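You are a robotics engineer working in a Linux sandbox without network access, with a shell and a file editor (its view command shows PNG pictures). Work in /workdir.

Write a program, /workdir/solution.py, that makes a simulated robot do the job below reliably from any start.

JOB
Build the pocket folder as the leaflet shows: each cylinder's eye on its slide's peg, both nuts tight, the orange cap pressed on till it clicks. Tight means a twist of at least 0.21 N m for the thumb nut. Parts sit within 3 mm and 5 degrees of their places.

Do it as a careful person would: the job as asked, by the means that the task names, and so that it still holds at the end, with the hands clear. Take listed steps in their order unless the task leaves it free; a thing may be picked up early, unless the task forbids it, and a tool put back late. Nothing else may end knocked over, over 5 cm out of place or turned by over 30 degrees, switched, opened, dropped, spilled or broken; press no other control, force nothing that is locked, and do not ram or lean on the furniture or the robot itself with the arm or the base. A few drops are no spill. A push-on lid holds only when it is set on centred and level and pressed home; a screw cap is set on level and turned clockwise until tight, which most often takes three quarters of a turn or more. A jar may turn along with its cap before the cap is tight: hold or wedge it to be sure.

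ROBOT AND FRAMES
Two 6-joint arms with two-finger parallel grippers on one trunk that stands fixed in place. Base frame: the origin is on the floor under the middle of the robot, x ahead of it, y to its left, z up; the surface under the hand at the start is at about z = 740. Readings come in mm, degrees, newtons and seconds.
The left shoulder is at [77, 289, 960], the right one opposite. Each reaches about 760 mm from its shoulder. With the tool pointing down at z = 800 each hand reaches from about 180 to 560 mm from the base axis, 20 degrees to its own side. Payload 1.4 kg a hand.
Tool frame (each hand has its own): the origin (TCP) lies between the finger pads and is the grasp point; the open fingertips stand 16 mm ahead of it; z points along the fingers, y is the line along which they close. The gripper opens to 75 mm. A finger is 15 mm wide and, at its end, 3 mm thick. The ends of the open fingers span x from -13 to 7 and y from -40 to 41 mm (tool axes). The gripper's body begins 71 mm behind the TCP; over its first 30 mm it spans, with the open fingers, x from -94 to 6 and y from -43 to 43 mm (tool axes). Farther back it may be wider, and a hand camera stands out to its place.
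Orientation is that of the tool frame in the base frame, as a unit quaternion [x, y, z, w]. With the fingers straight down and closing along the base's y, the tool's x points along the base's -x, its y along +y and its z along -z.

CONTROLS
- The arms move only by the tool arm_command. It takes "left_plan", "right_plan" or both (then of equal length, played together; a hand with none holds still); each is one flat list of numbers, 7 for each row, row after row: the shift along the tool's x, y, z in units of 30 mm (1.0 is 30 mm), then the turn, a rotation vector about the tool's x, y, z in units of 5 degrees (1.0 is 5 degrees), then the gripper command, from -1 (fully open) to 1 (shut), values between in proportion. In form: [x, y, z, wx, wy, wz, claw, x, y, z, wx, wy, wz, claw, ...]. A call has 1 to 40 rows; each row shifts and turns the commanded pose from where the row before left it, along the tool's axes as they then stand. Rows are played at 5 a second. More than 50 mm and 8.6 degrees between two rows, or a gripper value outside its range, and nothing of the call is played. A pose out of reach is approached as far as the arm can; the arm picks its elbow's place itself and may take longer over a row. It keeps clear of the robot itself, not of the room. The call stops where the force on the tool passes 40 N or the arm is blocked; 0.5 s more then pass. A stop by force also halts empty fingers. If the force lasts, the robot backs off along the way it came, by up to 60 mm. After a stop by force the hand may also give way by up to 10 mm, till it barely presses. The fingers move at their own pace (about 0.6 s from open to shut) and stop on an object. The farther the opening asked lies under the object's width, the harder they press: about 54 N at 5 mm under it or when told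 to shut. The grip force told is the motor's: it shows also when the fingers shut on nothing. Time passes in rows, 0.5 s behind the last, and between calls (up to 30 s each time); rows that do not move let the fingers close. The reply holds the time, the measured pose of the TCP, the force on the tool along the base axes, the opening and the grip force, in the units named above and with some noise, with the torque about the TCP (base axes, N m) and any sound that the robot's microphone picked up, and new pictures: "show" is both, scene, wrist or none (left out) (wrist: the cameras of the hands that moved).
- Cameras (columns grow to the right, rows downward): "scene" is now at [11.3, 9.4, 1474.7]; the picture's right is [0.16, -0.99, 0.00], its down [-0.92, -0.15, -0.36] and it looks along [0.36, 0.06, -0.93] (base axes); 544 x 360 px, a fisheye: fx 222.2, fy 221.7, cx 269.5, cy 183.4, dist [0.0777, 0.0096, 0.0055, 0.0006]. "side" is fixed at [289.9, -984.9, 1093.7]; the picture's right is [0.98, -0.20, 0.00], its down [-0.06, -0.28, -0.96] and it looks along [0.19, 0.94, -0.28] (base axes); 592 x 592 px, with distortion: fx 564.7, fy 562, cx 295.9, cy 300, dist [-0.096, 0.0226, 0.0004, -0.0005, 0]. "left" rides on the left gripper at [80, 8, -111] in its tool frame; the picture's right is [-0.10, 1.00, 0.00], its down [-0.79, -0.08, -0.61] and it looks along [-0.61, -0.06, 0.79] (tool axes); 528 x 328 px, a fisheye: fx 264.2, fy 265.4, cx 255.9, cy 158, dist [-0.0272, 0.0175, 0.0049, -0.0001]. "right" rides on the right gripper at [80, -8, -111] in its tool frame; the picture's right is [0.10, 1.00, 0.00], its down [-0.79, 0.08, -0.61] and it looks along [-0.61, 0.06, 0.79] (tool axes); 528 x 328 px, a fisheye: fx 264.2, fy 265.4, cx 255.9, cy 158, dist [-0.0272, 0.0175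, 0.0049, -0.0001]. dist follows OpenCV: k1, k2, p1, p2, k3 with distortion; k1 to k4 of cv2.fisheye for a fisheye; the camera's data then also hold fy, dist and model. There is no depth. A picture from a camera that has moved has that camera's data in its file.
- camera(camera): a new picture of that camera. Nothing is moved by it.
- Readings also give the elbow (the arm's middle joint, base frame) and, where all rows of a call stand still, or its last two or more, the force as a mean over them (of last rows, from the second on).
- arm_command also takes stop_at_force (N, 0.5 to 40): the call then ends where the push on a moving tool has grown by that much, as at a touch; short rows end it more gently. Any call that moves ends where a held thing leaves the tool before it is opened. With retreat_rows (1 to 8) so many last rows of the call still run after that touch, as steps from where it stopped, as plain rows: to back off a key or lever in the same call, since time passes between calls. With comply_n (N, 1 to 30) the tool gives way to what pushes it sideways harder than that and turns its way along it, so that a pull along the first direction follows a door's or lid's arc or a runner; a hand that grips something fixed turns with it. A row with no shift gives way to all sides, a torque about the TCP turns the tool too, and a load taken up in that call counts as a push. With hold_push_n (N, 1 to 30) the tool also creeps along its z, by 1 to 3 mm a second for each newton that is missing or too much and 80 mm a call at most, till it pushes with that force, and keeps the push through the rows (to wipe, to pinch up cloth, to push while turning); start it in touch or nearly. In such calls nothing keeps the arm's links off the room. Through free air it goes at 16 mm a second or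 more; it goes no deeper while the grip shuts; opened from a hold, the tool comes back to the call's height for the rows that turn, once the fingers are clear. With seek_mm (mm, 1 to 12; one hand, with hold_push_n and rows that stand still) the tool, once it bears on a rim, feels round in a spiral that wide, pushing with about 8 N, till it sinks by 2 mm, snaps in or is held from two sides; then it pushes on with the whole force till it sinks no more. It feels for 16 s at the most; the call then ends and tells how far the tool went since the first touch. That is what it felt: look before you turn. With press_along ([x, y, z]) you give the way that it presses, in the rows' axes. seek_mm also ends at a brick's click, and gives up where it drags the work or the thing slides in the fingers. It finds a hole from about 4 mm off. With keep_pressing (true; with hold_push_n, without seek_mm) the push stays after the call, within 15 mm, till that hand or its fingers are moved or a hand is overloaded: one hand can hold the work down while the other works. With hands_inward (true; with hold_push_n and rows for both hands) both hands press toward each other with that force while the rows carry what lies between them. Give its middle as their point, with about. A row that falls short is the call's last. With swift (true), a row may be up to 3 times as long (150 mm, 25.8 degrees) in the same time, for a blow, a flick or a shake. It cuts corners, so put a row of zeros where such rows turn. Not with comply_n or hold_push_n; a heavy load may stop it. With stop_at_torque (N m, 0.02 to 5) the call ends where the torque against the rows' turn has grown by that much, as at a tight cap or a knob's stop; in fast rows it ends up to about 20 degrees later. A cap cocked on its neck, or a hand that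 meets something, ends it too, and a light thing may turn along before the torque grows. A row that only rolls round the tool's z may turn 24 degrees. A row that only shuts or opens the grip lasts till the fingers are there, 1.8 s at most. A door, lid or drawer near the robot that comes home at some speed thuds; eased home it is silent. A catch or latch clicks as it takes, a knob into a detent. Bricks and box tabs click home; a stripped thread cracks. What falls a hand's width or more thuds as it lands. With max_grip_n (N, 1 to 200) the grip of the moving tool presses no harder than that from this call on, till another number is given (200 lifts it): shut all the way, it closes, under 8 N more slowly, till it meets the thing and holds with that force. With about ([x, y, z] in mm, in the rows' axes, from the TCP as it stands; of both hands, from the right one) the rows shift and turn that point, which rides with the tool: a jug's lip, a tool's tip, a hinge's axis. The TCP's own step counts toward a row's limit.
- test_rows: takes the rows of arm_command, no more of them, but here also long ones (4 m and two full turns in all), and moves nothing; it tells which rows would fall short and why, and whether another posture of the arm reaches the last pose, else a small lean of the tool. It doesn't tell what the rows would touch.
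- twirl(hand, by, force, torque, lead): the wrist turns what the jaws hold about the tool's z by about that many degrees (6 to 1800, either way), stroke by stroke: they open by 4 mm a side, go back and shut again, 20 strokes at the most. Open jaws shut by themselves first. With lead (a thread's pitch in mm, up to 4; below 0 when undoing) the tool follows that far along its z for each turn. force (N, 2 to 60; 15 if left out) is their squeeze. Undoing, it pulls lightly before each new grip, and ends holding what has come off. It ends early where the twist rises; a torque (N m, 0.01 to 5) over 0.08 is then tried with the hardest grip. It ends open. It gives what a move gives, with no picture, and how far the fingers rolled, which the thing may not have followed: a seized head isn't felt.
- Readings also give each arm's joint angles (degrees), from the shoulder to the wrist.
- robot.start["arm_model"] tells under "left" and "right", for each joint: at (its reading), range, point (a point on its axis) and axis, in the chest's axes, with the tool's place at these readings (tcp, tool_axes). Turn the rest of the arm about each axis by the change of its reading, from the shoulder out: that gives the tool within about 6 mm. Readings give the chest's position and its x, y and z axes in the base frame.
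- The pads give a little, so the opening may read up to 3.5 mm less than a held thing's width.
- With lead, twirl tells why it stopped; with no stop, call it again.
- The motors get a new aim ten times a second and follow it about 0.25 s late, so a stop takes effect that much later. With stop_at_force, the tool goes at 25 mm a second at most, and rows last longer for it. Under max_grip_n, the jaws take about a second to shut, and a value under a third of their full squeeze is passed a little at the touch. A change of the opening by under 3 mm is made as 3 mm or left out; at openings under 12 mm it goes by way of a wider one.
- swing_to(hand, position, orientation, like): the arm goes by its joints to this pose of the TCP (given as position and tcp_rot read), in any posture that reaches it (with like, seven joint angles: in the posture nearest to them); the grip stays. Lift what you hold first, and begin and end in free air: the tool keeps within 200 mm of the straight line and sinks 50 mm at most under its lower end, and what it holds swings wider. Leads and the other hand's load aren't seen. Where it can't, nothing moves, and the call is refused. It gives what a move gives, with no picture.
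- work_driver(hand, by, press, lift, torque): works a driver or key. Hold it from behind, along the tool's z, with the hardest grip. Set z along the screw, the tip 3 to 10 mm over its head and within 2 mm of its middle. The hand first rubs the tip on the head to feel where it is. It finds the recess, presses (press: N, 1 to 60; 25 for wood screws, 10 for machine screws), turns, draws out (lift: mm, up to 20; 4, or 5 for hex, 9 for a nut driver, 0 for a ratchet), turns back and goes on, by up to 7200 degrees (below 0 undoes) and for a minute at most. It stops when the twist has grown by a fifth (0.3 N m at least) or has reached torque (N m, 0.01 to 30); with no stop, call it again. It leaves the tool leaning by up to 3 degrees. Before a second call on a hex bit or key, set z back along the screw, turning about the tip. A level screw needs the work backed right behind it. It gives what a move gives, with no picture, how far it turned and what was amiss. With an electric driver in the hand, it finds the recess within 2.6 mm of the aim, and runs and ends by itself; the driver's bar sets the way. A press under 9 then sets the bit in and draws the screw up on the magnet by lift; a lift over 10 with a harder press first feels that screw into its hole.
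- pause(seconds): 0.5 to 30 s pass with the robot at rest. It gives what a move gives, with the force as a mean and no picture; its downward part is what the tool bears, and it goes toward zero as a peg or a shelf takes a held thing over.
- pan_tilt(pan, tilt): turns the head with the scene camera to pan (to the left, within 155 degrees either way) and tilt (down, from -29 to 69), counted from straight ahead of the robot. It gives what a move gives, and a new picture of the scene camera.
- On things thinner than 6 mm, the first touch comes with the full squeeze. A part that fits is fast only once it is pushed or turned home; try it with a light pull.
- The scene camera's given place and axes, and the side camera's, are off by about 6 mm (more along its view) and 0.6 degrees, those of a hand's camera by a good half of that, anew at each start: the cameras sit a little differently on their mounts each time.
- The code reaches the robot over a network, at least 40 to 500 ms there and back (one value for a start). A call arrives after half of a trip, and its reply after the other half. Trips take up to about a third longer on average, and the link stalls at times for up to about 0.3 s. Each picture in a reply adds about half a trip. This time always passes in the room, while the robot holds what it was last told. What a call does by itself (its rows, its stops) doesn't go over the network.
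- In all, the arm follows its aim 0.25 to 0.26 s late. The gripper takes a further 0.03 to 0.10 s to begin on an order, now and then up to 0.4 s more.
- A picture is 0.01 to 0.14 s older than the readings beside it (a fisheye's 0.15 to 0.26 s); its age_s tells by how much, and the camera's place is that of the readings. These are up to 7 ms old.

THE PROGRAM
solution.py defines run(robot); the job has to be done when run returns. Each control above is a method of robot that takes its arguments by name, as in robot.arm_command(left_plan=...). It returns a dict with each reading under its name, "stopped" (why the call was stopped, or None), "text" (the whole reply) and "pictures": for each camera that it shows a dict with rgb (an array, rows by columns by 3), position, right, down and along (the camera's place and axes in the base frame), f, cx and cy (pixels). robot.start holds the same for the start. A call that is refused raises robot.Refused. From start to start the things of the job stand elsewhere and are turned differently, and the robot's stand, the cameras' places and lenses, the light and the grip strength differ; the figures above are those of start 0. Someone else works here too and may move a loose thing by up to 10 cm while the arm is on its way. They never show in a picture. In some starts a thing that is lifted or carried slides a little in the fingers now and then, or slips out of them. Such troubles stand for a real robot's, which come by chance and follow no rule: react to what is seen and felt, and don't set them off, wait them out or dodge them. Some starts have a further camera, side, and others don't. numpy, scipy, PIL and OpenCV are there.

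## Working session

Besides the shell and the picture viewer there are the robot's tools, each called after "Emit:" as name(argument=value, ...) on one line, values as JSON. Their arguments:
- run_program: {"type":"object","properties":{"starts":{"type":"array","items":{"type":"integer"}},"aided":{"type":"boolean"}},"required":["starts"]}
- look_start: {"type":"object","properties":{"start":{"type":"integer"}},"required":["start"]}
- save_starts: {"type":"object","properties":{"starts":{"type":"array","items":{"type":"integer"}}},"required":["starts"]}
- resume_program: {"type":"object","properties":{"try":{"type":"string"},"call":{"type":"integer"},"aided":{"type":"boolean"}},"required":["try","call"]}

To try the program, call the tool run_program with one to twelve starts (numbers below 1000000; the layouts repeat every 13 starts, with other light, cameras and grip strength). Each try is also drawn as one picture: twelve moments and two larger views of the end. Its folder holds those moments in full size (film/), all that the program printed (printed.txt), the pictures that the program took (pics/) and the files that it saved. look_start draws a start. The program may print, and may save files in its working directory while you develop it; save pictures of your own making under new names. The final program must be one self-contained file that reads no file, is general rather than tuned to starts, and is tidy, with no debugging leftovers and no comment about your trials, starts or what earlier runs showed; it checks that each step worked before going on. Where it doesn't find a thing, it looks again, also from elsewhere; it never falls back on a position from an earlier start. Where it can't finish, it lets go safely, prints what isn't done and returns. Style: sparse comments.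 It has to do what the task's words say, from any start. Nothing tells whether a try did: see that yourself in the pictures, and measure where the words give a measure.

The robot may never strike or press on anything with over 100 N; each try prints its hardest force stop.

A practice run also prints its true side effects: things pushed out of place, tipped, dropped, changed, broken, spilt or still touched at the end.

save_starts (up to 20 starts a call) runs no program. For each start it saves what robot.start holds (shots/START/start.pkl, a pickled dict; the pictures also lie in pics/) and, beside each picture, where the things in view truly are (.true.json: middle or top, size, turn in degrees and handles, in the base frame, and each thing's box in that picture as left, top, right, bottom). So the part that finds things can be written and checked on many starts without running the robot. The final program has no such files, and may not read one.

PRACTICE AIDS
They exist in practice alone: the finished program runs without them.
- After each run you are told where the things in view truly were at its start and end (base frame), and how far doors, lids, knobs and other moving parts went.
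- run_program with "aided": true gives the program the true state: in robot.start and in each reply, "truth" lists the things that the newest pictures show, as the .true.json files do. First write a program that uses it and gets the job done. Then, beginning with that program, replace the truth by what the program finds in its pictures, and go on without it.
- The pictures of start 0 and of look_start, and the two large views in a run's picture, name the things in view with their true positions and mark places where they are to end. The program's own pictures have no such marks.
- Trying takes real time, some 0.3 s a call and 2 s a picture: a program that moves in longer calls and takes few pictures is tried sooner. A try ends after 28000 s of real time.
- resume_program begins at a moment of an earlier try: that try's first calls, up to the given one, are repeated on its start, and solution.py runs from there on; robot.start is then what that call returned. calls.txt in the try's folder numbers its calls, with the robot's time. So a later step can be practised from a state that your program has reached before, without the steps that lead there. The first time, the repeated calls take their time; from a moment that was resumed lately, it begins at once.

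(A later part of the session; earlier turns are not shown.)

```bash
cd /workdir; sed -n 1,350p src/g_job.py
```

```text
# ---------------------------------------------------------------- the job

SLIDE_SEATS = [post @ shift(CYLINDER_EYE - CYLINDER_HOLE - SLIDE_PEG) for post in POSTS]
# The leaflet's steps: the seats on the plate, the height over them at which a part meets its pins, and where on the part.
STEPS = {
    "template": ([planar(-41.7, 0, 0, -90)], 8.3, [(38, -46), (-38, -46)]),
    "long slide": (SLIDE_SEATS[:2], 5.6, [(-8, 0), (24, 0)]),
    "short slide": (SLIDE_SEATS[2:], 5.6, [(-8, 0), (24, 0)]),
    "cylinder": ([post @ shift(-CYLINDER_HOLE) for post in POSTS], 19.4, [(CYLINDER_HOLE, 0), (CYLINDER_EYE, 0)]),
    "sleeve": ([shift(x, y) for x, y in STUDS], STUD_TOP, [(0, 0)]),
    "bar": ([planar(STUDS[0][0], 0, 21.55, 90)], STUD_TOP - 21.55, [(98, 0), (-98, 0)]),
    "nut": ([shift(x, y, 32) for x, y in STUDS], STUD_TOP - 32, [(0, 0)]),
    "cap": ([shift(*KNOB)], 9.4, [(0, 0)]),
}
# How high over its seat a part stops until it is turned or pressed home.
REST = {"nut": 6.0, "cap": 1.5}
NUT_OPENING = 44
# Where to aim, in turn, when a part that looks lined up stands on its pin: along the line of sight, and across it.
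SEARCH = [0, 0, 0] + [r * (1.3 * np.cos(a) + 0.8j * np.sin(a)) for r, a in zip(np.linspace(0.7, 1.8, 9), np.arange(9) * 2.4)]
# Views over the table: azimuth and distance from the shoulder, height, lean, roll.
SURVEY = [(-30, 400, 900, 0, 0), (-45, 430, 880, 10, 40), (-12, 450, 880, 10, -35), (-45, 220, 950, -5, 0),
          (25, 220, 950, -5, 0), (0, 430, 890, 5, 0), (30, 430, 890, 5, 0)]
FAR_SURVEY = [(azimuth, 560, 850, 25, 0) for azimuth in (-30, -10, 10, 30)]


def polar(arm, azimuth, distance, z, lean, roll):
    return planar(60, 300 * arm.side, z, arm.side * azimuth) @ shift(distance) @ pointing(0, lean, arm.side * roll)


def home(arm):
    return polar(arm, 40, 310, 950, 0, 0)


def variants(kind, pose):
    return pose @ turn(2, np.arange(0, 360, 10 if kind in ROUND else 180 if kind == "bar" else 360))


class Job:
    def __init__(self, robot):
        self.robot = robot
        self.arms = [Arm(robot, name) for name in SIDE]
        self.plate, self.leaflet, self.parts, self.busy = None, None, [], None
        self.last_seen, self.fallen = {}, set()
        self.todo, self.tight = {kind: list(step[0]) for kind, step in STEPS.items()}, 0

    def scene(self, but=None):
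        return [t for t in [self.plate, self.leaflet] + self.parts if t and t is not but]

    def loose(self, kind=None):
        return [p for p in self.parts if p.seat is None and kind in (None, p.kind)]

    def forget(self, part, fell=False):
        if fell:
            self.fallen.add(part.kind)
        if part in self.parts:
            dbg(' gone', part.kind, part.middle)  #D
            self.parts.remove(part)
            self.last_seen[part.kind] = part.middle

    # ------------------------------------------------------------ seeing

    def look(self, arm, doubts=None):
        """Takes a picture, corrects the arm's place and the doubted things, and tells which of them showed."""
        view, camera_doubt = arm.picture()
        doubts = dict(doubts or {})
        if arm.held:
            arm.held.pose = arm.pose @ arm.hold
            doubts.setdefault(arm.held, arm.slip_doubt(1.5))
        guess, before = view.pose, {t: t.pose for t in doubts}
        view.support = {}
        for widen in 1, 1, 9:
            view.pose = guess
            for thing, pose in before.items():
                thing.pose = pose
            cov, support = fit(view, camera_doubt * widen, [self.plate], doubts, self.scene(), arm.held)
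            view.support.update(support)
            bad = [t for t, (share, weight) in support.items() if share < 0.5 and weight > (60 if t is self.plate else 0)]
            if not bad:
                break
            if self.plate not in bad:
                doubts = {t: doubt for t, doubt in doubts.items() if t not in bad}
        if self.plate not in bad:
            arm.learn(view.pose, cov[:6, :6])
        view.shown = [t for t in doubts if t not in bad and view.support[t][1] > 10 and self.plate not in bad]
        for thing, pose in before.items():
            if thing not in view.shown:
                thing.pose = arm.pose @ arm.hold if thing is arm.held else pose
        if arm.held:
            arm.hold = inv(arm.pose) @ arm.held.pose
        logview(self, arm, view, guess, before)  #D
        return view

    def scan(self, arm):
        """Brings the loose parts in view up to date: refines them, forgets those that are gone and adds new ones."""
        near = [p for p in self.loose() if p is not arm.held and arm.faces(p)]
        view = self.look(arm, {p: lying_doubt(p, 6, 5) for p in near})
        sure = [p for p in view.shown if p.quality > 0.5 and view.support[p][0] > 0.65]
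        for part in near:
            share, weight = view.support[part]
            if part not in sure and share < 0.65 and weight > 20 and view.share(part) > 0.6:
                part.quality *= 0.5 if share > 0.5 else 0
        known = [t for t in self.scene(self.plate) if t in sure or t not in self.loose() or t is arm.held]
        for new in spot(view, self.plate, known, self.fallen):
            rivals = [p for p in self.parts if clearance(new, [p], 3.0) < (-4.5 if new.propped and (p.seat is not None or p.kind != new.kind) else 1)]
            if all(p.seat is None and p.quality < new.quality for p in rivals):
                dbg(' new', new.kind, new.middle, round(new.quality, 2), round(tilt(new.pose)), new.propped, [(p.kind, round(p.quality, 2)) for p in rivals])  #D
                self.parts = [p for p in self.parts if p not in rivals] + [new]
        self.parts = [gauged(view, p, self.scene()) if p in sure else p for p in self.parts]
        for part in self.loose():
            if part.quality <= 0.2:
                self.forget(part)
        return view

    def find_fixture(self):
        for arm in self.arms:
            arm.swing(home(arm))
        for pan, tilt_down in (0, 58), (0, 48), (20, 55), (-20, 55), (0, 66):
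            view = View(self.robot.pan_tilt(pan=pan, tilt=tilt_down)["pictures"]["scene"])
            self.plate = find_plate(view)
            self.leaflet = self.plate and find_leaflet(view, self.plate)
            if self.leaflet:
                return
        if not self.plate:
            raise Trouble("the base plate was not found")

    def missing(self, kinds):
        return [kind for kind in kinds if sum(p.quality > 0.35 for p in self.loose(kind)) < len(self.todo[kind])]

    def survey(self, views, turn_by=0, wanted=None):
        """Scans the table with each hand's camera; with kinds wanted, only till none of them is missing."""
        for arm in sorted(self.arms, key=lambda arm: arm is not self.busy):
            for azimuth, *rest in views:
                if wanted and not self.missing(wanted):
                    return
                T = polar(arm, azimuth + turn_by, *rest)
                if hand_room(arm, T, 75, self.scene()) >= 12:
                    self.go(arm, T, 75)
                    self.scan(arm)

    def look_at(self, place, turn_by):
        """Scans a place from above."""
        arm = min(self.arms, key=lambda arm: norm(outward(arm, place)) - 100 * (arm is self.busy))
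        out = outward(arm, place)
        poses = np.array([shift(*(place - unit(out) * short)[:2], TABLE + 100) @ pointing(bearing(out) + turn_by, lean)
                          for short in range(30, 240, 30) for lean in (0, 10, 20, 30)])
        costs = reach_cost(arm, poses, 0) + tilt(poses @ FLIP) / 10 + norm(poses[:, :3, 3] - place, axis=1) / 30
        _, best = cheapest(costs, lambda i: room_cost(arm, poses[i], 75, self.scene(), 12))
        if best:
            self.go(arm, poses[best], 75)
            self.scan(arm)

    def search(self, kind):
        """Looks for a part where one was last seen, and then all over the table."""
        place = self.last_seen.pop(kind, None)
        for turn_by in (0, 60, -60) if place is not None else ():
            if self.missing([kind]):
                self.look_at(place, turn_by)
        if not self.loose(kind):
            self.fallen.add(kind)
            self.survey(SURVEY + FAR_SURVEY, np.random.uniform(-10, 10), [kind])
        if not self.loose(kind):
            raise Trouble("no %s was found" % kind)

    # ------------------------------------------------------------ moving

    def go(self, arm, T, opening=None):
        """Takes the hand through free air to a pose, after sending the other arm home."""
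        if self.busy not in (None, arm):
            self.go(self.busy, home(self.busy))
        self.busy = arm
        if not arm.synced:
            arm.swing(arm.place_of(arm.raised(arm.q, 15), 0))
        via = route(arm, T, self.scene(arm.held), opening)
        if opening is not None and opening > arm.opening + 2:
            arm.move(T, via)
            arm.open(opening)
        else:
            arm.grip = arm.grip if opening is None else 1 - opening / 37.5
            arm.move(T, via)

    def choices(self, part, poses, rise, gaps, least, elbow):
        """For each arm, the cost of each grasp at each of the part's poses, and a test for room round the hand."""
        G, widths, costs = grasps_for(part)
        scene, rooms = self.scene(part), {}

        def room(arm, pose, i):
            key = arm.name, (pose @ G[i]).round(2).tobytes()
            if key not in rooms:
                rooms[key] = room_cost(arm, pose @ G[i], widths[i] + gaps[0], scene, least)
                if rooms[key] == np.inf and gaps[1:]:
                    rooms[key] = room_cost(arm, pose @ G[i], widths[i] + gaps[1], scene, 1.2) + 8
            return rooms[key]

        strains = np.array([reach_cost(arm, poses[:, None] @ G, rise, elbow) for arm in self.arms])
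        return costs / 2 + strains, lambda a, k, i: room(self.arms[a], poses[k], i)

    def plan(self, part, goals):
        """Cost, arm, grasp, width and goal of the best carry to one of the goals, else to a free spot to grasp anew from."""
        G, widths, _ = grasps_for(part)
        picks, pick_room = self.choices(part, part.pose[None], 30, (14, 9), 3, 28)
        if part.askew:
            return self.plan_righting(part, picks, pick_room)
        places, place_room = self.choices(part, goals, STEPS[part.kind][1] + 10, (8,), 1.5, 38)
        leans = tilt(G @ FLIP)
        places += np.where(leans > (26 if part.kind in ROUND else 36 if "slide" in part.kind else 60), np.inf, (leans / 30) ** 4 / 2)
        change = np.array([0.0 if arm is self.busy else 0.3 for arm in self.arms])[:, None, None]

        def hand(a, k, i):
            return self.arms[a], G[i], widths[i]

        cost, best = cheapest(picks + places + change, lambda a, k, i: pick_room(a, 0, i) + place_room(a, k, i))
        options = [(cost, hand(*best), goals[best[1]], True)] if best else []
        if cost > 15:
            (pick_cost, first), (place_cost, last) = cheapest(picks, pick_room), cheapest(places, place_room)
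            if first and last:
                cost, goal = free_spot(part, self.scene(part), [hand(*first), hand(*last)])
                if goal is None:
                    cost, goal = free_spot(part.at(shift(330, 0, TABLE)), self.scene(part), [hand(*first)])
                options.append((pick_cost + place_cost + cost + 6, hand(*first), goal, False))
        return min(options + [(np.inf, None, None, False)], key=lambda option: option[0])

    def plan_righting(self, part, picks, pick_room):
        """As plan does, for a part that has first to be laid flat on the table, or turned up."""
        G, widths, _ = grasps_for(part)
        landings = [set_down(self.arms[0], part.kind, grasp, width) for grasp, width in zip(G, widths)]
        costs = picks + [cost for cost, _ in landings]

        def room(a, k, i):
            way_in = hand_room(self.arms[a], part.pose @ G[i], widths[i] + 14, [part], (5, 10, 16), -2)
            return pick_room(a, k, i) if way_in > 1.5 else np.inf

        for attempt in range(20):
            cost, best = cheapest(costs, room)
            if not best:
                break
            hand = self.arms[best[0]], G[best[2]], widths[best[2]]
            _, goal = free_spot(part, self.scene(part), [hand], 0, landings[best[2]][1])
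            if goal is not None:
                return cost + 6, hand, goal, False
            costs[best] = np.inf
        return np.inf, None, None, False

    def clear_way(self, blocked):
        """Puts aside the loose part that lies nearest to a part which cannot be got at."""
        for part in sorted(self.loose(), key=lambda p: norm(p.middle - blocked.middle)):
            if part is not blocked and not part.askew and clearance(part, [blocked], 90.0) < 90:
                G, widths, _ = grasps(part.kind)
                _, best = cheapest(*self.choices(part, part.pose[None], 30, (14, 9), 3, 28))
                hand = best and (self.arms[best[0]], G[best[2]], widths[best[2]])
                goal = hand and free_spot(part, self.scene(part), [hand], 160)[1]
                if goal is not None:
                    dbg('CLEAR', part.kind, part.middle, goal[:3, 3])  #D
                    return self.pick(part, *hand) and self.put_down(hand[0], goal)
        self.look_at(blocked.middle, np.random.uniform(-40, 40))
        raise Trouble("the %s is out of reach" % blocked.kind)

    def drag_nearer(self, part, arm, opening, T, drag):
        """Draws a part that no grasp reaches toward the robot under the back of a finger."""
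        dbg('DRAG', part.kind, part.middle, arm.name, opening, tilt(T @ FLIP).round(), arm.joints_for(T).round(), drag, (inv(T) @ part.pose)[:3, 3])  #D
        planned, touch, tips = part.pose, inv(part.pose) @ T, np.array([PAD + [0, k * opening / 2, 0] for k in (1, -1)])
        self.go(arm, shift(z=35) @ T, opening)
        if not self.still_there(arm, part, planned):
            return
        for attempt in range(4):
            arm.poise(part.pose @ touch, 14, tips, 1.2)
            if part not in self.look(arm, {part: lying_doubt(part, 2.5, 3)}).shown:
                return arm.rise(25)
            dbg(' over', round(arm.landing_miss(part.pose @ touch, tips), 1), untwist(inv(part.pose @ touch) @ arm.pose), truth(arm.reply, part.kind))  #D
            if arm.landing_miss(part.pose @ touch, tips) < 1.8:
                break
        force = 2 + WEIGHT[part.kind]
        arm.dip((arm.pose - part.pose @ touch)[2, 3] + 1)
        arm.press(force)
        start, place = arm.pose, part.pose
        dbg(' pressed', err(arm.pose, part.pose @ touch), arm.reply[arm.name + '_contact_force'], truth(arm.reply, part.kind))  #D
        for share in np.linspace(0, 1, int(norm(drag) / 14) + 1)[1:]:
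            arm.play(arm.aims(arm.reachable((shift(*drag * share) @ start)[None]), force), 0.3)
            moved = (arm.pose - start)[:3, 3]
            dbg(' dragged', err(arm.pose, start), arm.reply[arm.name + '_contact_force'], truth(arm.reply, part.kind))  #D
            if moved[2] < -8:
                break
            part.pose = shift(*moved[:2]) @ place
        arm.rise(45)
        self.scan(arm)

    def still_there(self, arm, part, planned):
        """Tells whether a close look finds the part about where it was planned for."""
        if part not in self.scan(arm).shown:
            part.quality *= 0.6
            return False
        return part in self.parts and np.abs(untwist(inv(planned) @ part.pose)).max() < 14

    def pick(self, part, arm, grasp, width):
        """Takes the part up; False if it is no longer where it was seen."""
        scene = self.scene(part)
        gap = next((gap for gap, room in ((26, 6), (20, 6), (14, 2.5)) if hand_room(arm, part.pose @ grasp, width + gap, scene, (0, 15)) > room), 9)
        self.go(arm, shift(z=45) @ part.pose @ grasp, width + gap)
        if not self.still_there(arm, part, part.pose) or hand_room(arm, part.pose @ grasp, width + gap, self.scene(part), (0, 15)) < 0.6:
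            return False
        for attempt in range(4):
            arm.hover(shift(z=22) @ part.pose @ grasp, min(gap / 9, 2))
            arm.glide(shift(z=1) @ part.pose @ grasp)
            if part not in self.look(arm, {part: lying_doubt(part, 2.5, 3)}).shown:
                arm.rise(45)
                return False
            miss = untwist(inv(part.pose @ grasp) @ arm.pose)
            height = (arm.pose - part.pose @ grasp)[2, 3]
            dbg(' down', miss, height)  #D
            if np.abs(miss[:2]).max() < 3.5 + attempt and height > -2 - attempt:
                if height > 1.5:
                    arm.dip(height - 0.5)
                break
            arm.rise(25)
        arm.shut()
        part.pose = shift(*arm.pose[:3, 1] * (inv(arm.pose) @ part.pose @ grasp)[1, 3] * [-1, -1, 0]) @ part.pose
        self.look(arm, {part: lying_doubt(part, 2, 2)})
        dbg(' shut', arm.opening, untwist(inv(part.pose @ grasp) @ arm.pose))  #D
        if abs(arm.opening - width + 1.5) > 3.5:
            arm.let_go(width + gap)
            return False
        arm.held, arm.hold, arm.grasp, arm.width = part, inv(arm.pose) @ part.pose, grasp, width
        self.lift(arm)
        return True

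    def lift(self, arm):
        """Raises the held part, after drawing it out from under the robot's body if it lies there."""
        part = arm.held
        under = 176 - carry(part.pose, part.shape.cloud)[:, 0].min()
        if under > 0:
            scene = self.scene(part)
            arm.rise(10)
            poses = [shift(under + 8, y) @ arm.pose for y in (0, 15, -15, 30, -30)]
            arm.glide(max(poses, key=lambda T: min(clearance(part.at(T @ arm.hold), scene), hand_room(arm, T, arm.opening, scene))))
        arm.rise(max(30, DECK + 52 - part.bottom) if part.propped else 30)

    def check_hold(self, arm):
        """Finds the part between the fingers, where it may have slid."""
        if arm.gripping:
            for scale in 0.5, 3, 9:
                before = arm.hold
                view = self.look(arm, {arm.held: arm.slip_doubt(scale)})
                if arm.held in view.shown and np.abs(untwist(inv(before) @ arm.hold)).max() < 2 * scale:
                    return
        raise Trouble("the %s slipped in the fingers" % arm.held.kind)

    def release(self, arm):
        part = arm.held
        part.pose, arm.held = arm.pose @ arm.hold, None
        scene = self.scene(part)
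        arm.let_go(next((arm.width + gap for gap in (22, 15) if hand_room(arm, arm.pose, arm.width + gap, scene, (0, 15)) > 3), arm.width + 9))
```

```bash
cd /workdir; sed -n 351,700p src/g_job.py; cat src/h_run.py
```

```text
    def put_down(self, arm, pose):
        part = arm.held
        self.go(arm, shift(z=35) @ pose @ inv(arm.hold))
        self.look(arm, {part: arm.slip_doubt(4)})
        arm.hover(shift(z=15) @ pose @ inv(arm.hold))
        arm.glide(shift(z=-6) @ pose @ inv(arm.hold))
        self.release(arm)
        if part.askew or tilt(pose) > 5:
            self.forget(part, True)
        else:
            part.pose = planar(*part.pose[:2, 3], pose[2, 3], bearing(part.pose[:3, 0]))

    def recover(self):
        """Leaves the working hand empty and in free air after something went wrong."""
        arm = self.busy
        part = arm.held
        if arm.gripping:
            arm.relax()
            arm.rise(max(DECK + 55 - (arm.pose @ arm.hold)[2, 3], 5))
            part.pose = arm.pose @ arm.hold
            for grasp in inv(arm.hold), arm.grasp:
                _, lying = set_down(arm, part.kind, grasp, arm.width)
                pose = None if lying is None else free_spot(part, self.scene(part), [(arm, grasp, arm.width)], 0, lying)[1]
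                if pose is not None:
                    arm.hold = inv(grasp)
                    return self.put_down(arm, pose)
        if part:
            part.pose, arm.held = arm.pose @ arm.hold, None
            self.forget(part, True)
        arm.let_go(arm.opening + (12 if arm.grip == 1 else 0))

    # ------------------------------------------------------------ fitting

    def line_up(self, arm, pose, pins):
        """Hovers with the held part about to land on the pose, as a picture confirms."""
        for attempt in range(5):
            arm.poise(pose @ inv(arm.hold), 9, carry(arm.hold, pins), 0.45)
            self.check_hold(arm)
            dbg(' lined', round(arm.landing_miss(pose @ inv(arm.hold), carry(arm.hold, pins)), 2), untwist(inv(pose) @ arm.held.pose))  #D
            if arm.landing_miss(pose @ inv(arm.hold), carry(arm.hold, pins)) < 0.7 + 0.1 * attempt:
                return

    def sound(self, arm, seat, entry):
        """Settles how far from the camera a round part is, as it bears either on top of its pin or round it."""
        eye, place = carry(inv(seat), np.array([(arm.pose @ arm.mount)[:3, 3], arm.held.pose[:3, 3]]))
        ray = unit(place - eye)
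        to_axis, to_top = -(place[:2] @ ray[:2]) / (ray[:2] @ ray[:2]), (entry - place[2]) / ray[2]
        depth = to_axis if place[2] + to_axis * ray[2] < entry - 5 and place[2] < entry - 2.5 else to_top
        dbg(' sound', place, round(to_axis, 1), round(to_top, 1), 'in' if depth == to_axis else 'top')  #D
        if abs(depth) < 7:
            arm.hold = inv(arm.pose) @ shift(*seat[:3, :3] @ ray * depth) @ arm.held.pose

    def insert(self, arm, seat):
        """Lowers the held part over its pins, and aims anew while it stands on them."""
        part = arm.held
        _, entry, pins = STEPS[part.kind]
        pins = np.c_[pins, np.zeros(len(pins))]
        rest, sliding = REST.get(part.kind, 0), "slide" in part.kind
        # A slide goes between its rails with its blade on the template, and is then pushed back off that.
        mouth = seat @ shift(-1.8 * sliding, 0, entry)

        def misses():
            return carry(arm.pose @ arm.hold, pins) - carry(seat, pins)

        def height():
            return misses()[:, 2].mean()

        def sink():
            last = np.inf
            while rest + 1 < height() < last - 3:
                last = height()
                dbg(' sink', untwist(inv(seat) @ arm.pose @ arm.hold))  #D
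                arm.glide(shift(z=max(last - 12, rest - 2)) @ seat @ inv(arm.hold))

        self.go(arm, shift(z=entry + 28) @ seat @ inv(arm.hold))
        arm.arrive(arm.reachable(shift(z=entry + 16) @ seat @ inv(arm.hold)), 0.9)
        self.check_hold(arm)
        for offset in SEARCH:
            if hand_room(arm, seat @ inv(arm.hold), arm.width + 4, self.scene(part)) < 0.1:
                raise Trouble("the %s sits badly in the fingers" % part.kind)
            offset = offset * np.exp(1j * np.radians(bearing(seat[:3, 1] if sliding else arm.pose[:3, :3] @ SIGHT)))
            self.line_up(arm, shift(offset.real, offset.imag) @ mouth, pins)
            if arm.dip(height() - max(entry - 6, rest - 1)):
                sink()
            for shake in 3, 4, 5, None:
                arm.press(5)
                self.check_hold(arm)
                dbg(' touch', np.round(offset, 1), untwist(inv(seat) @ part.pose), arm.reply[arm.name + '_contact_force'])  #D
                if part.kind in ROUND:
                    self.sound(arm, seat, entry)
                top, off, short = misses()[:, 2].max(), norm(misses()[:, :2], axis=1).max(), -misses().mean(0) @ seat[:3, 0]
                if shake and sliding and short > 0.9:
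                    arm.glide(shift(*seat[:3, 0] * (short + shake)) @ arm.pose, 4)
                elif shake and not sliding and rest + 2.5 < top < entry - 3 and off < 2:
                    arm.wiggle(3, shake)
                    sink()
                else:
                    break
            if top < rest + 3.2 and off < 3:
                return
            arm.relax()
            arm.rise(entry + 8 - height())
        raise Trouble("the %s would not go on" % part.kind)

    def snap_on(self, arm):
        """Presses the held cap home."""
        for force in range(9, 34, 4):
            arm.press(force)
            dbg(' press', force, arm.reply[arm.name + '_contact_force'])  #D
            if arm.clicked:
                break
        for share in 0.5, 0.1:
            arm.press(force * share)

    # ------------------------------------------------------------ nuts

    def plan_stroke(self, nut):
        """The arm and the tool poses, in the nut's frame, of a long and easy clockwise stroke."""
        options = []
        for arm in self.arms:
            out = bearing(outward(arm, nut.middle)) - bearing(nut.pose[:3, 0])
            for lean in range(15, 46, 5):
                for half in range(32, 89, 8):
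                    stroke = pinch(0, 0, 4, out + np.arange(half, -half - 1, -8), lean)
                    options.append((arm, stroke, 320 / half + (lean / 20) ** 2 + reach_cost(arm, nut.pose @ stroke, 0, 36).max() / 2))

        def room(i):
            return max(room_cost(options[i][0], T, NUT_OPENING, self.scene(nut), 1) for T in nut.pose @ options[i][1][::2]) / 4

        _, best = cheapest(np.array([cost for *_, cost in options]), room)
        if not best:
            raise Trouble("a nut cannot be turned where it is")
        dbg('STROKE', options[best[0]][0].name, len(options[best[0]][1]) * 8 - 8, tilt(options[best[0]][1][0] @ FLIP))  #D
        return options[best[0]][:2]

    def nut_height(self, arm, nut):
        self.look(arm, {nut: sigmas(0, 0, 2, 0, 0, 0)})
        return (nut.pose - nut.seat)[2, 3]

    def straddle(self, arm, nut, grasp):
        self.go(arm, shift(z=30) @ nut.pose @ grasp, NUT_OPENING)
        self.nut_height(arm, nut)
        for attempt in range(4):
            arm.hover(shift(z=18) @ nut.pose @ grasp)
            arm.glide(nut.pose @ grasp)
            self.nut_height(arm, nut)
            dbg(' straddle', untwist(inv(nut.pose @ grasp) @ arm.pose))  #D
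            if norm((arm.pose - nut.pose @ grasp)[:3, 3]) < 3 + attempt / 2:
                return
            arm.rise(20)
        raise Trouble("the fingers would not settle round a nut")

    def run_down(self, arm, nut, stroke):
        """Turns the nut with a light grip, stroke by stroke, till it resists; returns the twist read in free strokes."""
        trim, heights, twists = np.zeros(6), [], [0.1]
        while len(heights) < 8 or heights[-1] < heights[-8] - 0.5:
            path = arm.reachable(nut.pose @ stroke)
            arm.grip = 1.0
            try:
                arm.play([arm.aim] + arm.aims(path[1:], 2), 1.4, max_grip_n=20, stop_at_torque=0.2)
            except Trouble:
                dbg(' stopped', arm.reply[arm.name + '_ft_torque'], truth(arm.reply, 'nut'))  #D
                break
            twists.append(arm.torque[2])
            dbg(' turned', arm.reply[arm.name + '_ft_torque'], arm.opening, untwist(inv(nut.pose @ stroke[-1]) @ arm.pose).round(1), truth(arm.reply, 'nut'))  #D
            if not heights:
                self.look(arm)
            arm.grip = 1 - NUT_OPENING / 37.5
            back = np.array(arm.aims(path[-2::-1])) + trim * np.linspace(0, 1, len(path) - 1)[:, None]
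            arm.play([arm.aim] + list(back), 1.4)
            trim += 0.6 * np.clip(path[0] - arm.q, -1, 1)
            heights.append(self.nut_height(arm, nut))
            dbg(' back', round(heights[-1], 1), untwist(inv(nut.pose @ stroke[0]) @ arm.pose).round(1))  #D
            if norm((arm.pose - nut.pose @ stroke[0])[:3, 3]) > 5.5:
                arm.rise(20)
                self.straddle(arm, nut, stroke[0])
        return np.clip(np.median(twists), 0.05, 0.25)

    def twist_tight(self, arm, nut, friction):
        """Turns the nut on in small steps with a firm grip; returns the twist that it bore."""
        arm.relax()
        arm.shut()
        start, twists, borne = arm.pose, [0.0], 0.0
        for angle in np.arange(2, 45, 1.5):
            arm.play([arm.idle(arm.joints_for(nut.pose @ turn(2, -angle) @ inv(nut.pose) @ start, arm.slack))], still=2)
            dbg(' twist', angle, arm.torque, (arm.aim - arm.q).round(1), truth(arm.reply, 'nut'))  #D
            twists.append(arm.torque[2] - friction)
            borne = max(borne, min(twists[-2:]))
            if borne > 0.37:
                break
        return borne if abs(arm.opening - 26.5) < 3 else 0.0

    def tighten(self, nut):
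        nut.pose = shift(z=np.clip((nut.pose - nut.seat)[2, 3], 0, REST["nut"] + 1)) @ nut.seat
        arm, stroke = self.plan_stroke(nut)
        self.straddle(arm, nut, stroke[0])
        friction = self.run_down(arm, nut, stroke)
        arm.let_go(NUT_OPENING)
        if self.nut_height(arm, nut) < 1.5:
            self.straddle(arm, nut, stroke[len(stroke) // 2 - 3])
            borne = self.twist_tight(arm, nut, friction)
            arm.let_go(NUT_OPENING)
            if self.nut_height(arm, nut) < 1.5 and borne > 0.3:
                print("Nut tight at about %.2f N m." % borne)
                self.tight += 1
                return True
        raise Trouble("a nut is not yet tight")

    # ------------------------------------------------------------ the steps

    def seat_for(self, kind, seat):
        """The seat in the base frame; a cylinder's is shared out between its post and the peg of its slide."""
        seat = self.plate.pose @ seat
        if kind == "cylinder":
            pegs = [carry(inv(seat) @ p.pose, np.array([[SLIDE_PEG, 0, 0]]))[0] for p in self.parts if "slide" in p.kind]
            x, y, _ = np.clip(min((peg - [CYLINDER_EYE, 0, 0] for peg in pegs), key=norm), -1.2, 1.2)
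            seat = seat @ planar(CYLINDER_HOLE + x / 3, 0, 0, np.degrees(y / (CYLINDER_EYE - CYLINDER_HOLE))) @ shift(-CYLINDER_HOLE)
        return seat

    def advance(self, kind):
        """Brings a part of the kind a step nearer to a free seat, or onto it."""
        seats = self.todo[kind]
        if not self.loose(kind) or self.missing([kind]) and kind in self.last_seen:
            self.search(kind)
        goals = np.vstack([variants(kind, self.seat_for(kind, seat)) for seat in seats])
        plans = [self.plan(part, goals) + (part,) for part in sorted(self.loose(kind), key=lambda p: -p.quality)[:len(seats)]]
        cost, hand, goal, direct, part = min(plans, key=lambda plan: plan[0])
        if not hand:
            drag = None if part.askew else plan_drag(self.arms, part, self.scene(part))
            return self.drag_nearer(part, *drag) if drag else self.clear_way(part)
        arm, grasp, width = hand
        dbg('PLAN', kind, part.middle, round(cost, 1), arm.name, direct, tilt(grasp @ FLIP).round(), width, arm.joints_for(part.pose @ grasp).round(), arm.joints_for(goal @ grasp).round())  #D
        if not self.pick(part, *hand):
            return
        if not direct:
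            return self.put_down(arm, goal)
        arm.clicked = False
        try:
            self.insert(arm, goal)
            if kind == "cap":
                self.snap_on(arm)
        except Trouble:
            if arm.gripping or norm((arm.pose @ arm.hold - goal)[:2, 3]) > 8:
                raise
        self.release(arm)
        self.confirm(arm, part, goal)
        del seats[int(np.argmin([norm((self.plate.pose @ seat - goal)[:3, 3]) for seat in seats]))]
        return True

    def confirm(self, arm, part, seat):
        """Checks by a picture that the part was left on its seat."""
        expected = part.pose = shift(z=REST["nut"] if part.kind == "nut" else 0) @ seat
        doubts = [sigmas(0.4, 0.4, 2, 0.5, 0.5, 0)] if part.kind in ROUND else [sigmas(k, k, k, k, k, k) for k in (1.2, 4)]
        shown = any(part in self.look(arm, {part: doubt}).shown for doubt in doubts)
        miss = untwist(inv(expected) @ part.pose)
        dbg('SEATED', part.kind, shown, arm.clicked or part.kind != 'cap', miss, truth(arm.reply, part.kind))  #D
        if not shown or norm(miss[:3]) > 2.9 or norm(miss[3:]) > 4.5 or part.kind == "cap" and not arm.clicked:
            part.propped = True
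            if not shown:
                self.forget(part, True)
            raise Trouble("the %s is not home" % part.kind)
        part.seat = seat

    def persist(self, step, *arguments):
        """Repeats a step till it is done, and recovers from what goes wrong in it."""
        failures = 0
        for attempt in range(25):
            try:
                if step(*arguments):
                    return
            except Trouble as trouble:
                print("Trying again: %s." % trouble)
                failures += 1
                self.recover()
                if failures > 6:
                    raise
        raise Trouble("a step made no headway")

    def build(self):
        self.find_fixture()
        self.survey(SURVEY)
        self.survey(FAR_SURVEY + SURVEY, 8, list(STEPS))
        self.carry_on()

    def carry_on(self):
        for kind, seats in self.todo.items():
            while seats:
                checkpoint(self, 'before', kind=kind)  #D
                if kind == STOP[0]: return  #D
                self.persist(self.advance, kind)
            for nut in [p for p in self.parts if p.kind == kind == "nut" and p.seat is not None]:
                checkpoint(self, 'tighten', kind=kind)  #D
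                self.persist(self.tighten, nut)

    def undone(self):
        return ["%d x %s" % (len(seats), kind) for kind, seats in self.todo.items() if seats] + ["tightening the nuts"] * (self.tight < 2)

    def withdraw(self):
        """Leaves the hands empty and clear of the work."""
        for attempt in range(3 if self.busy else 0):
            try:
                if self.busy.held or attempt:
                    self.recover()
                return self.go(self.busy, home(self.busy))
            except Trouble as trouble:
                print("While withdrawing: %s." % trouble)


def run(robot):
    job = Job(robot)
    try:
        job.build()
        print("The pocket folder is built.")
    except Trouble as trouble:
        print("Stopped: %s. Not done: %s." % (trouble, ", ".join(job.undone())))
    job.withdraw()
```

```bash
cd /workdir; grep -v "poise" runs/026_start9/dbg.txt | cut -c1-230 | head -70; cat dev/sum.py; cat dev/sv.py | head -60; cat dev/rec.py
```

```text
   look 0 #5 9s l [ 1.7 -3.7 -5.8  0.4 -0.2  0.5] pla:0.89/459
 new cylinder [294.79 -38.42 756.85] 0.61 0 False []
 new short slide [603.95 276.85 752.1 ] 0.57 0 False []
 new long slide [734.12 278.68 752.1 ] 0.59 0 False []
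 new cap [652.24 -50.86 752.02] 0.43 0 False []
   look 1 #7 12s l [ 3.1 -0.6  2.   0.2  0.4  0.3] pla:0.91/447 cyl:0.95/40 cap:0.82/56
 new cylinder [ 416.07 -266.71  756.85] 0.65 0 False []
 new bar [ 536.5  -509.77  744.7 ] 0.59 0 False []
 new template [364.33 272.49 750.  ] 0.31 0 False []
   look 2 #9 17s l [ 1.1 -0.6  1.  -0.1 -0.1 -0.5] pla:0.88/358 cyl:0.87/80 sho:0.93/93 lon:0.87/66 cap:0.86/58 tem?:0.83/10
 new cap [651.25 -50.47 752.02] 0.62 0 False [('cap', np.float64(0.43))]
 new sleeve [ 277.93 -130.65  750.77] 0.34 0 False []
   look 3 #11 21s l [-0.6  3.7 -2.4 -0.6  0.3 -0.2] pla:0.83/171 cyl:0.95/81 tem:0.97/142
 new cylinder [247.87  57.52 756.85] 0.58 0 False []
 new long slide [370.71 399.21 752.1 ] 0.66 0 False []
 new short slide [503.54 409.34 752.1 ] 0.51 0 False []
 new template [364.16 272.61 750.  ] 0.88 0 False [('template', np.float64(0.31))]
   look 4 #13 26s l [ 1.3  1.  -1.  -0.2 -0.2  0.1] pla:0.83/222 cyl:0.94/56 lon:0.92/80 sho:0.91/52 tem:0.95/133
   look 5 #15 30s l [ 0.3 -0.2 -0.2  0.1 -0.4 -0.1] pla:0.88/310 sho:0.92/81 lon:0.92/65 sho:0.83/96 tem:0.92/23
   look 6 #17 33s l [ 0.1 -0.2  0.2  0.1  0.  -0. ] sho:0.90/64 sho:0.82/82
 new long slide [729.05 276.7  752.1 ] 0.66 0 False [('long slide', np.float64(0.59))]
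   look 7 #20 41s r [ 7.5  1.5 -3.5  1.5 -1.8  3.1] pla:0.92/418 cyl:0.87/89 cyl:0.95/80 cap:0.78/55 cyl:0.91/114
 new cylinder [ 624.17 -296.16  756.85] 0.7 0 False []
 new nut [ 674.13 -408.41  747.43] 0.52 0 False []
   look 8 #22 44s r [-1.5 -0.7  0.3  0.3 -0.3 -0.2] pla:0.93/530 cyl:0.86/12 cyl:0.86/72 cap:0.78/17 tem:0.93/132
 new short slide [503.32 407.3  752.1 ] 0.54 0 False [('short slide', np.float64(0.51))]
 new nut [ 674.54 -410.13  747.43] 0.57 0 False [('nut', np.float64(0.52))]
   look 9 #24 48s r [ 0.7  1.3  2.5 -0.5  0.4  0.2] pla:0.90/384 cyl:0.90/110 cap:0.84/71 sle:0.88/49 cyl:0.74/46 cyl:0.94/117 nut:0.96/70
 new sleeve [ 277.3  -131.44  750.77] 0.35 0 False [('sleeve', np.float64(0.34))]
   look 10 #26 52s r [-0.8  0.5 -1.3 -0.3 -0.2  0. ] pla:0.93/190 cyl:0.94/93 cyl:0.90/92 cyl:0.92/29 sle:0.93/58
 new nut [ 351.21 -369.16  747.43] 0.57 0 False []
 new sleeve [ 276.71 -131.35  750.77] 0.59 0 False [('sleeve', np.float64(0.35))]
   look 11 #28 57s r [-1.3  1.4  1.1 -0.2  0.1 -0.1] pla:0.89/279 cyl:0.94/82 cyl:0.89/89 nut:0.93/70 sle:0.90/55
 new sleeve [ 328.98 -425.23  750.77] 0.59 0 False []
   look 12 #30 61s r [ 0.3  0.  -0.  -0.1  0.2  0.2] pla:0.91/338 cyl:0.85/33 bar:0.97/80 cap:0.85/64 cyl:0.89/110
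   look 13 #32 64s r [ 0.1  0.3  0.4 -0.   0.1  0.2] pla:0.91/29 bar:0.98/84 cyl:0.88/84 nut:0.94/58
CHECKPOINT 32 before template 64s
PLAN template [364.39 271.76 750.  ] 8.2 left False 0.0 15.0 [  6.  37. 110.  33.  90.   2.] [ 23.  25. 130.  24.  90.  14.]
   look 14 #35 72s l [-0.  -0.6  1.6 -0.  -0.3 -0. ] pla:0.84/388 lon:0.96/141 tem:0.96/179 sho:0.91/83
   look 15 #38 77s l [ 0.2 -0.1 -0.1 -0.   0.2 -0.2] pla:0.86/379 tem:0.95/183
 down [-0.55 -0.3  -2.3   0.01  0.1  -0.56] 2.296541092919483
   look 16 #41 80s l [ 0.1  0.   0.3 -0.   0.   0. ] pla:0.87/387 tem:0.94/173
 shut 15.9 [ 0.91  0.18 -0.   -0.    0.46  0.02]
   look 17 #44 85s l [ 0.2 -0.5  0.   0.1 -0.   0. ] pla:0.87/183 tem:0.97/175 [-0.   0.1  0.3  0.1  0.3  0.1]
PLAN template [269.12 199.98 750.  ] 8.1 left False 5.0 15.0 [ 23.  29. 125.  30.  89.  13.] [ 23.  29. 125.  30.  89.  13.]
   look 18 #52 99s l [ 0.5 -0.2  1.7 -0.2 -0.2  0.1] pla:0.82/199 cyl:0.89/108 cyl:0.90/152 lon:0.94/99 tem:0.97/163 sho:0.87/57 sle:0.90/56
   look 19 #56 106s l [ 0.   0.2  0.1 -0.1  0.2 -0.1] pla:0.80/161 tem:0.87/164
 down [-0.9   0.41 -2.62 -0.14 -0.15 -0.16] 2.5339650329077585
   look 20 #59 109s l [-0.1  0.1  0.4 -0.2 -0.  -0.1] pla:0.80/148 tem:0.93/155
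 shut 15.9 [ 0.36  0.18 -0.78 -0.2   0.39 -0.01]
   look 21 #62 113s l [ 0.2 -0.3 -0.2  0.2  0.1 -0. ] pla:0.84/187 tem:0.98/154 [ 0.1  0.   0.3  0.3  0.3 -0. ]
PLAN template [269.92 200.   750.  ] 8.1 left False 5.0 15.0 [ 23.  29. 125.  31.  89.  13.] [ 23.  29. 125.  31.  89.  13.]
   look 22 #70 126s l [-0.   0.2  0.6 -0.3 -0.2  0.1] pla:0.84/197 cyl:0.88/108 cyl:0.90/152 lon:0.95/99 tem:0.97/165 sho:0.91/58 sle:0.86/56
   look 23 #73 131s l [ 0.6 -0.7 -0.4  0.2  0.2  0. ] pla:0.79/147 tem:0.94/162
 down [ 1.67  0.43 -0.82 -0.3   0.28 -0.31] 0.9591035228100964
   look 24 #75 132s l [-0.  -0.   0.1 -0.1  0.  -0.1] pla:0.82/147 tem:0.94/154
 shut 15.9 [ 0.55  0.11 -0.63 -0.29 -0.02 -0.21]
   look 25 #78 136s l [-0.5 -0.  -0.2  0.  -0.2  0.1] pla:0.84/189 tem:0.96/154 [ 0.  -0.   0.1  0.2  0.2  0.1]
PLAN template [268.89 201.27 750.  ] 8.1 left False 5.0 15.0 [ 23.  29. 125.  31.  89.  13.] [ 23.  29. 125.  31.  89.  13.]
   look 26 #86 149s l [-0.   0.2  0.9 -0.1 -0.1  0.2] pla:0.82/192 cyl:0.86/107 cyl:0.92/151 lon:0.93/100 tem:0.98/189 sho:0.87/58 sle:0.87/55
   look 27 #89 154s l [ 0.1 -0.2 -0.1  0.   0.1 -0.1] pla:0.78/147 tem:0.91/162
 down [ 0.46  0.5  -0.21  0.14  0.3  -0.27] 0.25071337602150834
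   look 28 #91 156s l [ 0.1 -0.1  0.1 -0.1 -0.  -0. ] pla:0.78/143 tem:0.94/155
 shut 15.9 [ 0.44  0.17  0.22 -0.04  0.2   0.07]
   look 29 #94 159s l [ 0.4 -0.1 -0.1  0.   0.1 -0. ] pla:0.86/186 tem:0.93/154 [0.1 0.  0.2 0.1 0.3 0. ]
PLAN template [269.45 200.15 750.  ] 8.1 left False 5.0 15.0 [ 23.  29. 125.  31.  89.  13.] [ 23.  29. 125.  31.  89.  13.]
   look 30 #102 172s l [-0.2  0.2  0.8 -0.2 -0.2  0.1] pla:0.83/201 cyl:0.90/109 cyl:0.90/152 lon:0.97/99 tem:0.97/148 sho:0.88/58 sle:0.87/56
   look 31 #105 177s l [ 0.2 -0.3 -0.1  0.1  0.2 -0.1] pla:0.78/147 tem:0.88/162
 down [ 1.61  1.2  -1.34 -0.26  0.2  -0.22] 1.4763643761882577
   look 32 #107 179s l [ 0.  -0.2 -0.1 -0.  -0.   0. ] pla:0.79/147 tem:0.94/154
import sys,glob,re
for d in sorted(glob.glob(f'/workdir/runs/{sys.argv[1]}*')):
    print(d); row=None
    for l in open(d+'/dbg.txt'):
        l=l.replace('np.float64','')
        if l.startswith('PLAN'):
            if row: print('  ',row)
            m=re.match(r'PLAN (.*?) \[.*?\] (\S+) (\w)\w+ (\w+) (\S+) (\S+) \[.*?\] \[(.*)\]',l); row=f"{m[1]:12s}{m[3]} {'' if m[4]=='True' else '*'}lean{float(m[5]):.0f} w{m[6]} q[{' '.join(x.rstrip('.') for x in m[7].split())}] "
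        elif row is not None:
            if l.startswith(' down') and l.count('] ')==1: row+='d'
            elif l.startswith(' lined'): row+='l'
            elif l.startswith(' touch'): row+='T'
            elif l.startswith('SEATED'): row+=' ok' if 'True True' in l else ' NO'
            elif l.startswith('Trying'): row+=' !'+l[14:50].strip()
            elif l.startswith('DRAG'): row+=' DRAG'
            elif l.startswith(' gone'): row+=' gone'
            elif l.startswith('CHECKPOINT'): row+=' #%s %s'%(l.split()[1],l.split()[-1])
    print('  ',row)
from lib import *
def load(run=None):
    d=sorted(glob.glob(f'/workdir/runs/{run or ""}*/log.pkl'))[-1]; return pickle.load(open(d,'rb'))[:2]
def getview(L,V,k):
    d=V[k]; v=View(L[d['i']][2]['pictures'][d['h']]); v.pose=d['pose']; v.free&=np.unpackbits(d['free']).reshape(v.free.shape)>0
    return v,[Thing(kind,pose) for kind,pose,_ in d['things']]
if __name__=='__main__':
    run,mode,ks=sys.argv[1],sys.argv[2],list(map(int,sys.argv[3:])); L,V=load(run if run!='-' else None); ims=[]
    for k in ks:
        v,th=getview(L,V,k)
        if 'r' in mode: th=[]
        im=draw(v,th,3.5)[330:930,630:1230] if 'z' in mode else draw(v,th,1.8 if len(ks)<=4 else 1.2)
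        im=im.copy(); cv2.putText(im,str(k),(5,20),0,.7,(0,255,255),2); ims.append(im)
    sheet(ims,3 if 'z' in mode or len(ks)>4 else 2)
import pickle, time, os, glob
np.set_printoptions(precision=2, suppress=True, linewidth=200)
class Rec:
    def __init__(s, robot, base=0): s.r=robot; s.start=robot.start; s.Refused=robot.Refused; s.log=[('start',{},robot.start)]; s.base=base; s.clock=0
    def __getattr__(s, n):
        if n.startswith('__'): raise AttributeError(n)
        def f(**k):
            t0=time.time(); r=getattr(s.r,n)(**k); TIMES.append((n,time.time()-t0,r.get('clock',0)-s.clock,time.time())); s.log.append((n,k,r)); s.clock=r.get('clock',s.clock)
            extra=[l for l in r.get('text','').split('\n') if l and not l.startswith(('left_','right_','chest','head','clock','truth')) and n not in('camera','pan_tilt')]
            if r.get('stopped') or any(w in l for l in extra for w in ('sound','heard','click','thud','short by')): dbg('  !!',s.base+len(s.log)-1,n,r.get('stopped'),[l[:120] for l in extra if 'joints allow' not in l and not l.startswith('stopped')])
            return r
        return f
KIND={'pocket template':'template','long folding slide':'long slide','short folding slide':'short slide','air cylinder':'cylinder','bridge bar':'bar','spacer sleeve':'sleeve','thumb nut':'nut','size coding cap':'cap'}
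VIEWS=[]; REC=[None]; STOP=[None]; TIMES=[]
_print=print
def dbg(*a):
    with open('dbg.txt','a') as f: _print(*a,file=f)
def print(*a):
    dbg(*a); _print(*a)
def logview(job,arm,v,guess,before):
    R=REC[0]
    VIEWS.append(dict(i=len(R.log)-1,h=arm.name,pose=v.pose,guess=guess,free=np.packbits(v.free),things=[(t.kind,t.pose,v.support.get(t)) for t in job.scene()]))
    dbg(f'   look {len(VIEWS)-1} #{R.base+len(R.log)-1} {R.clock:.0f}s',arm.name[0],untwist(inv(guess)@v.pose).round(1),*[f'{t.kind[:3]}{"" if t in v.shown or t is job.plate else "?"}:{a:.2f}/{b:.0f}' for t,(a,b) in v.support.items() if b>0],
          *[untwist(inv(inv(guess)@b)@inv(v.pose)@t.pose).round(1) for t,b in before.items() if t is arm.held])
def checkpoint(job,name,**k):
    R=REC[0]; n=R.base+len(R.log)-1
    job.robot=None
    for a in job.arms: a.robot=None; a.reply={x:y for x,y in a.reply.items() if x!='pictures'}
    def th(t): return t and dict(vars(t),shape=None)
    things=job.scene()
    ref=lambda t: things.index(t) if t in things else None
    D=dict(things=[th(t) for t in things],job={x:y for x,y in vars(job).items() if x not in('arms','plate','leaflet','parts','busy')},busy=job.busy and job.busy.name,
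           arms=[dict(vars(a),held=ref(a.held)) for a in job.arms],name=name,k=k,clock=R.clock)
    pickle.dump(D,open(f'cp_{n}.pkl','wb')); dbg(f'CHECKPOINT {n} {name} {k.get("kind")} {R.clock:.0f}s')
    job.robot=R
    for a in job.arms: a.robot=R
def restore(path,robot):
    D=pickle.load(open(path,'rb')); R=REC[0]=Rec(robot,int(path.split('_')[-1][:-4])); job=Job(R); things=[]
    for d in D['things']:
        t=Thing(d['kind'],d['pose']); vars(t).update({x:y for x,y in d.items() if x!='shape'}); things.append(t)
    vars(job).update(D['job']); job.robot=R
    job.plate,job.leaflet,job.parts=things[0],things[1],things[2:]
    for a,d in zip(job.arms,D['arms']):
        vars(a).update(d); a.robot=R; a.held=None if d['held'] is None else things[d['held']]
    job.busy={a.name:a for a in job.arms}.get(D['busy'])
    return job,D['k']
def err(A,B): return np.r_[A[:3,3]-B[:3,3],untwist(A@inv(B))[3:]]
def truth(r,kind):
    at=[np.array(r[h+'_position']) for h in SIDE]
    return [(*map(int,t['centre']),int(t['yaw']),t['tilt']) for t in r.get('truth',[]) if KIND.get(t['name'])==kind and min(norm(a-t['centre']) for a in at)<90]
def save(): pickle.dump((REC[0].log,VIEWS,TIMES),open('log.pkl','wb'))
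```

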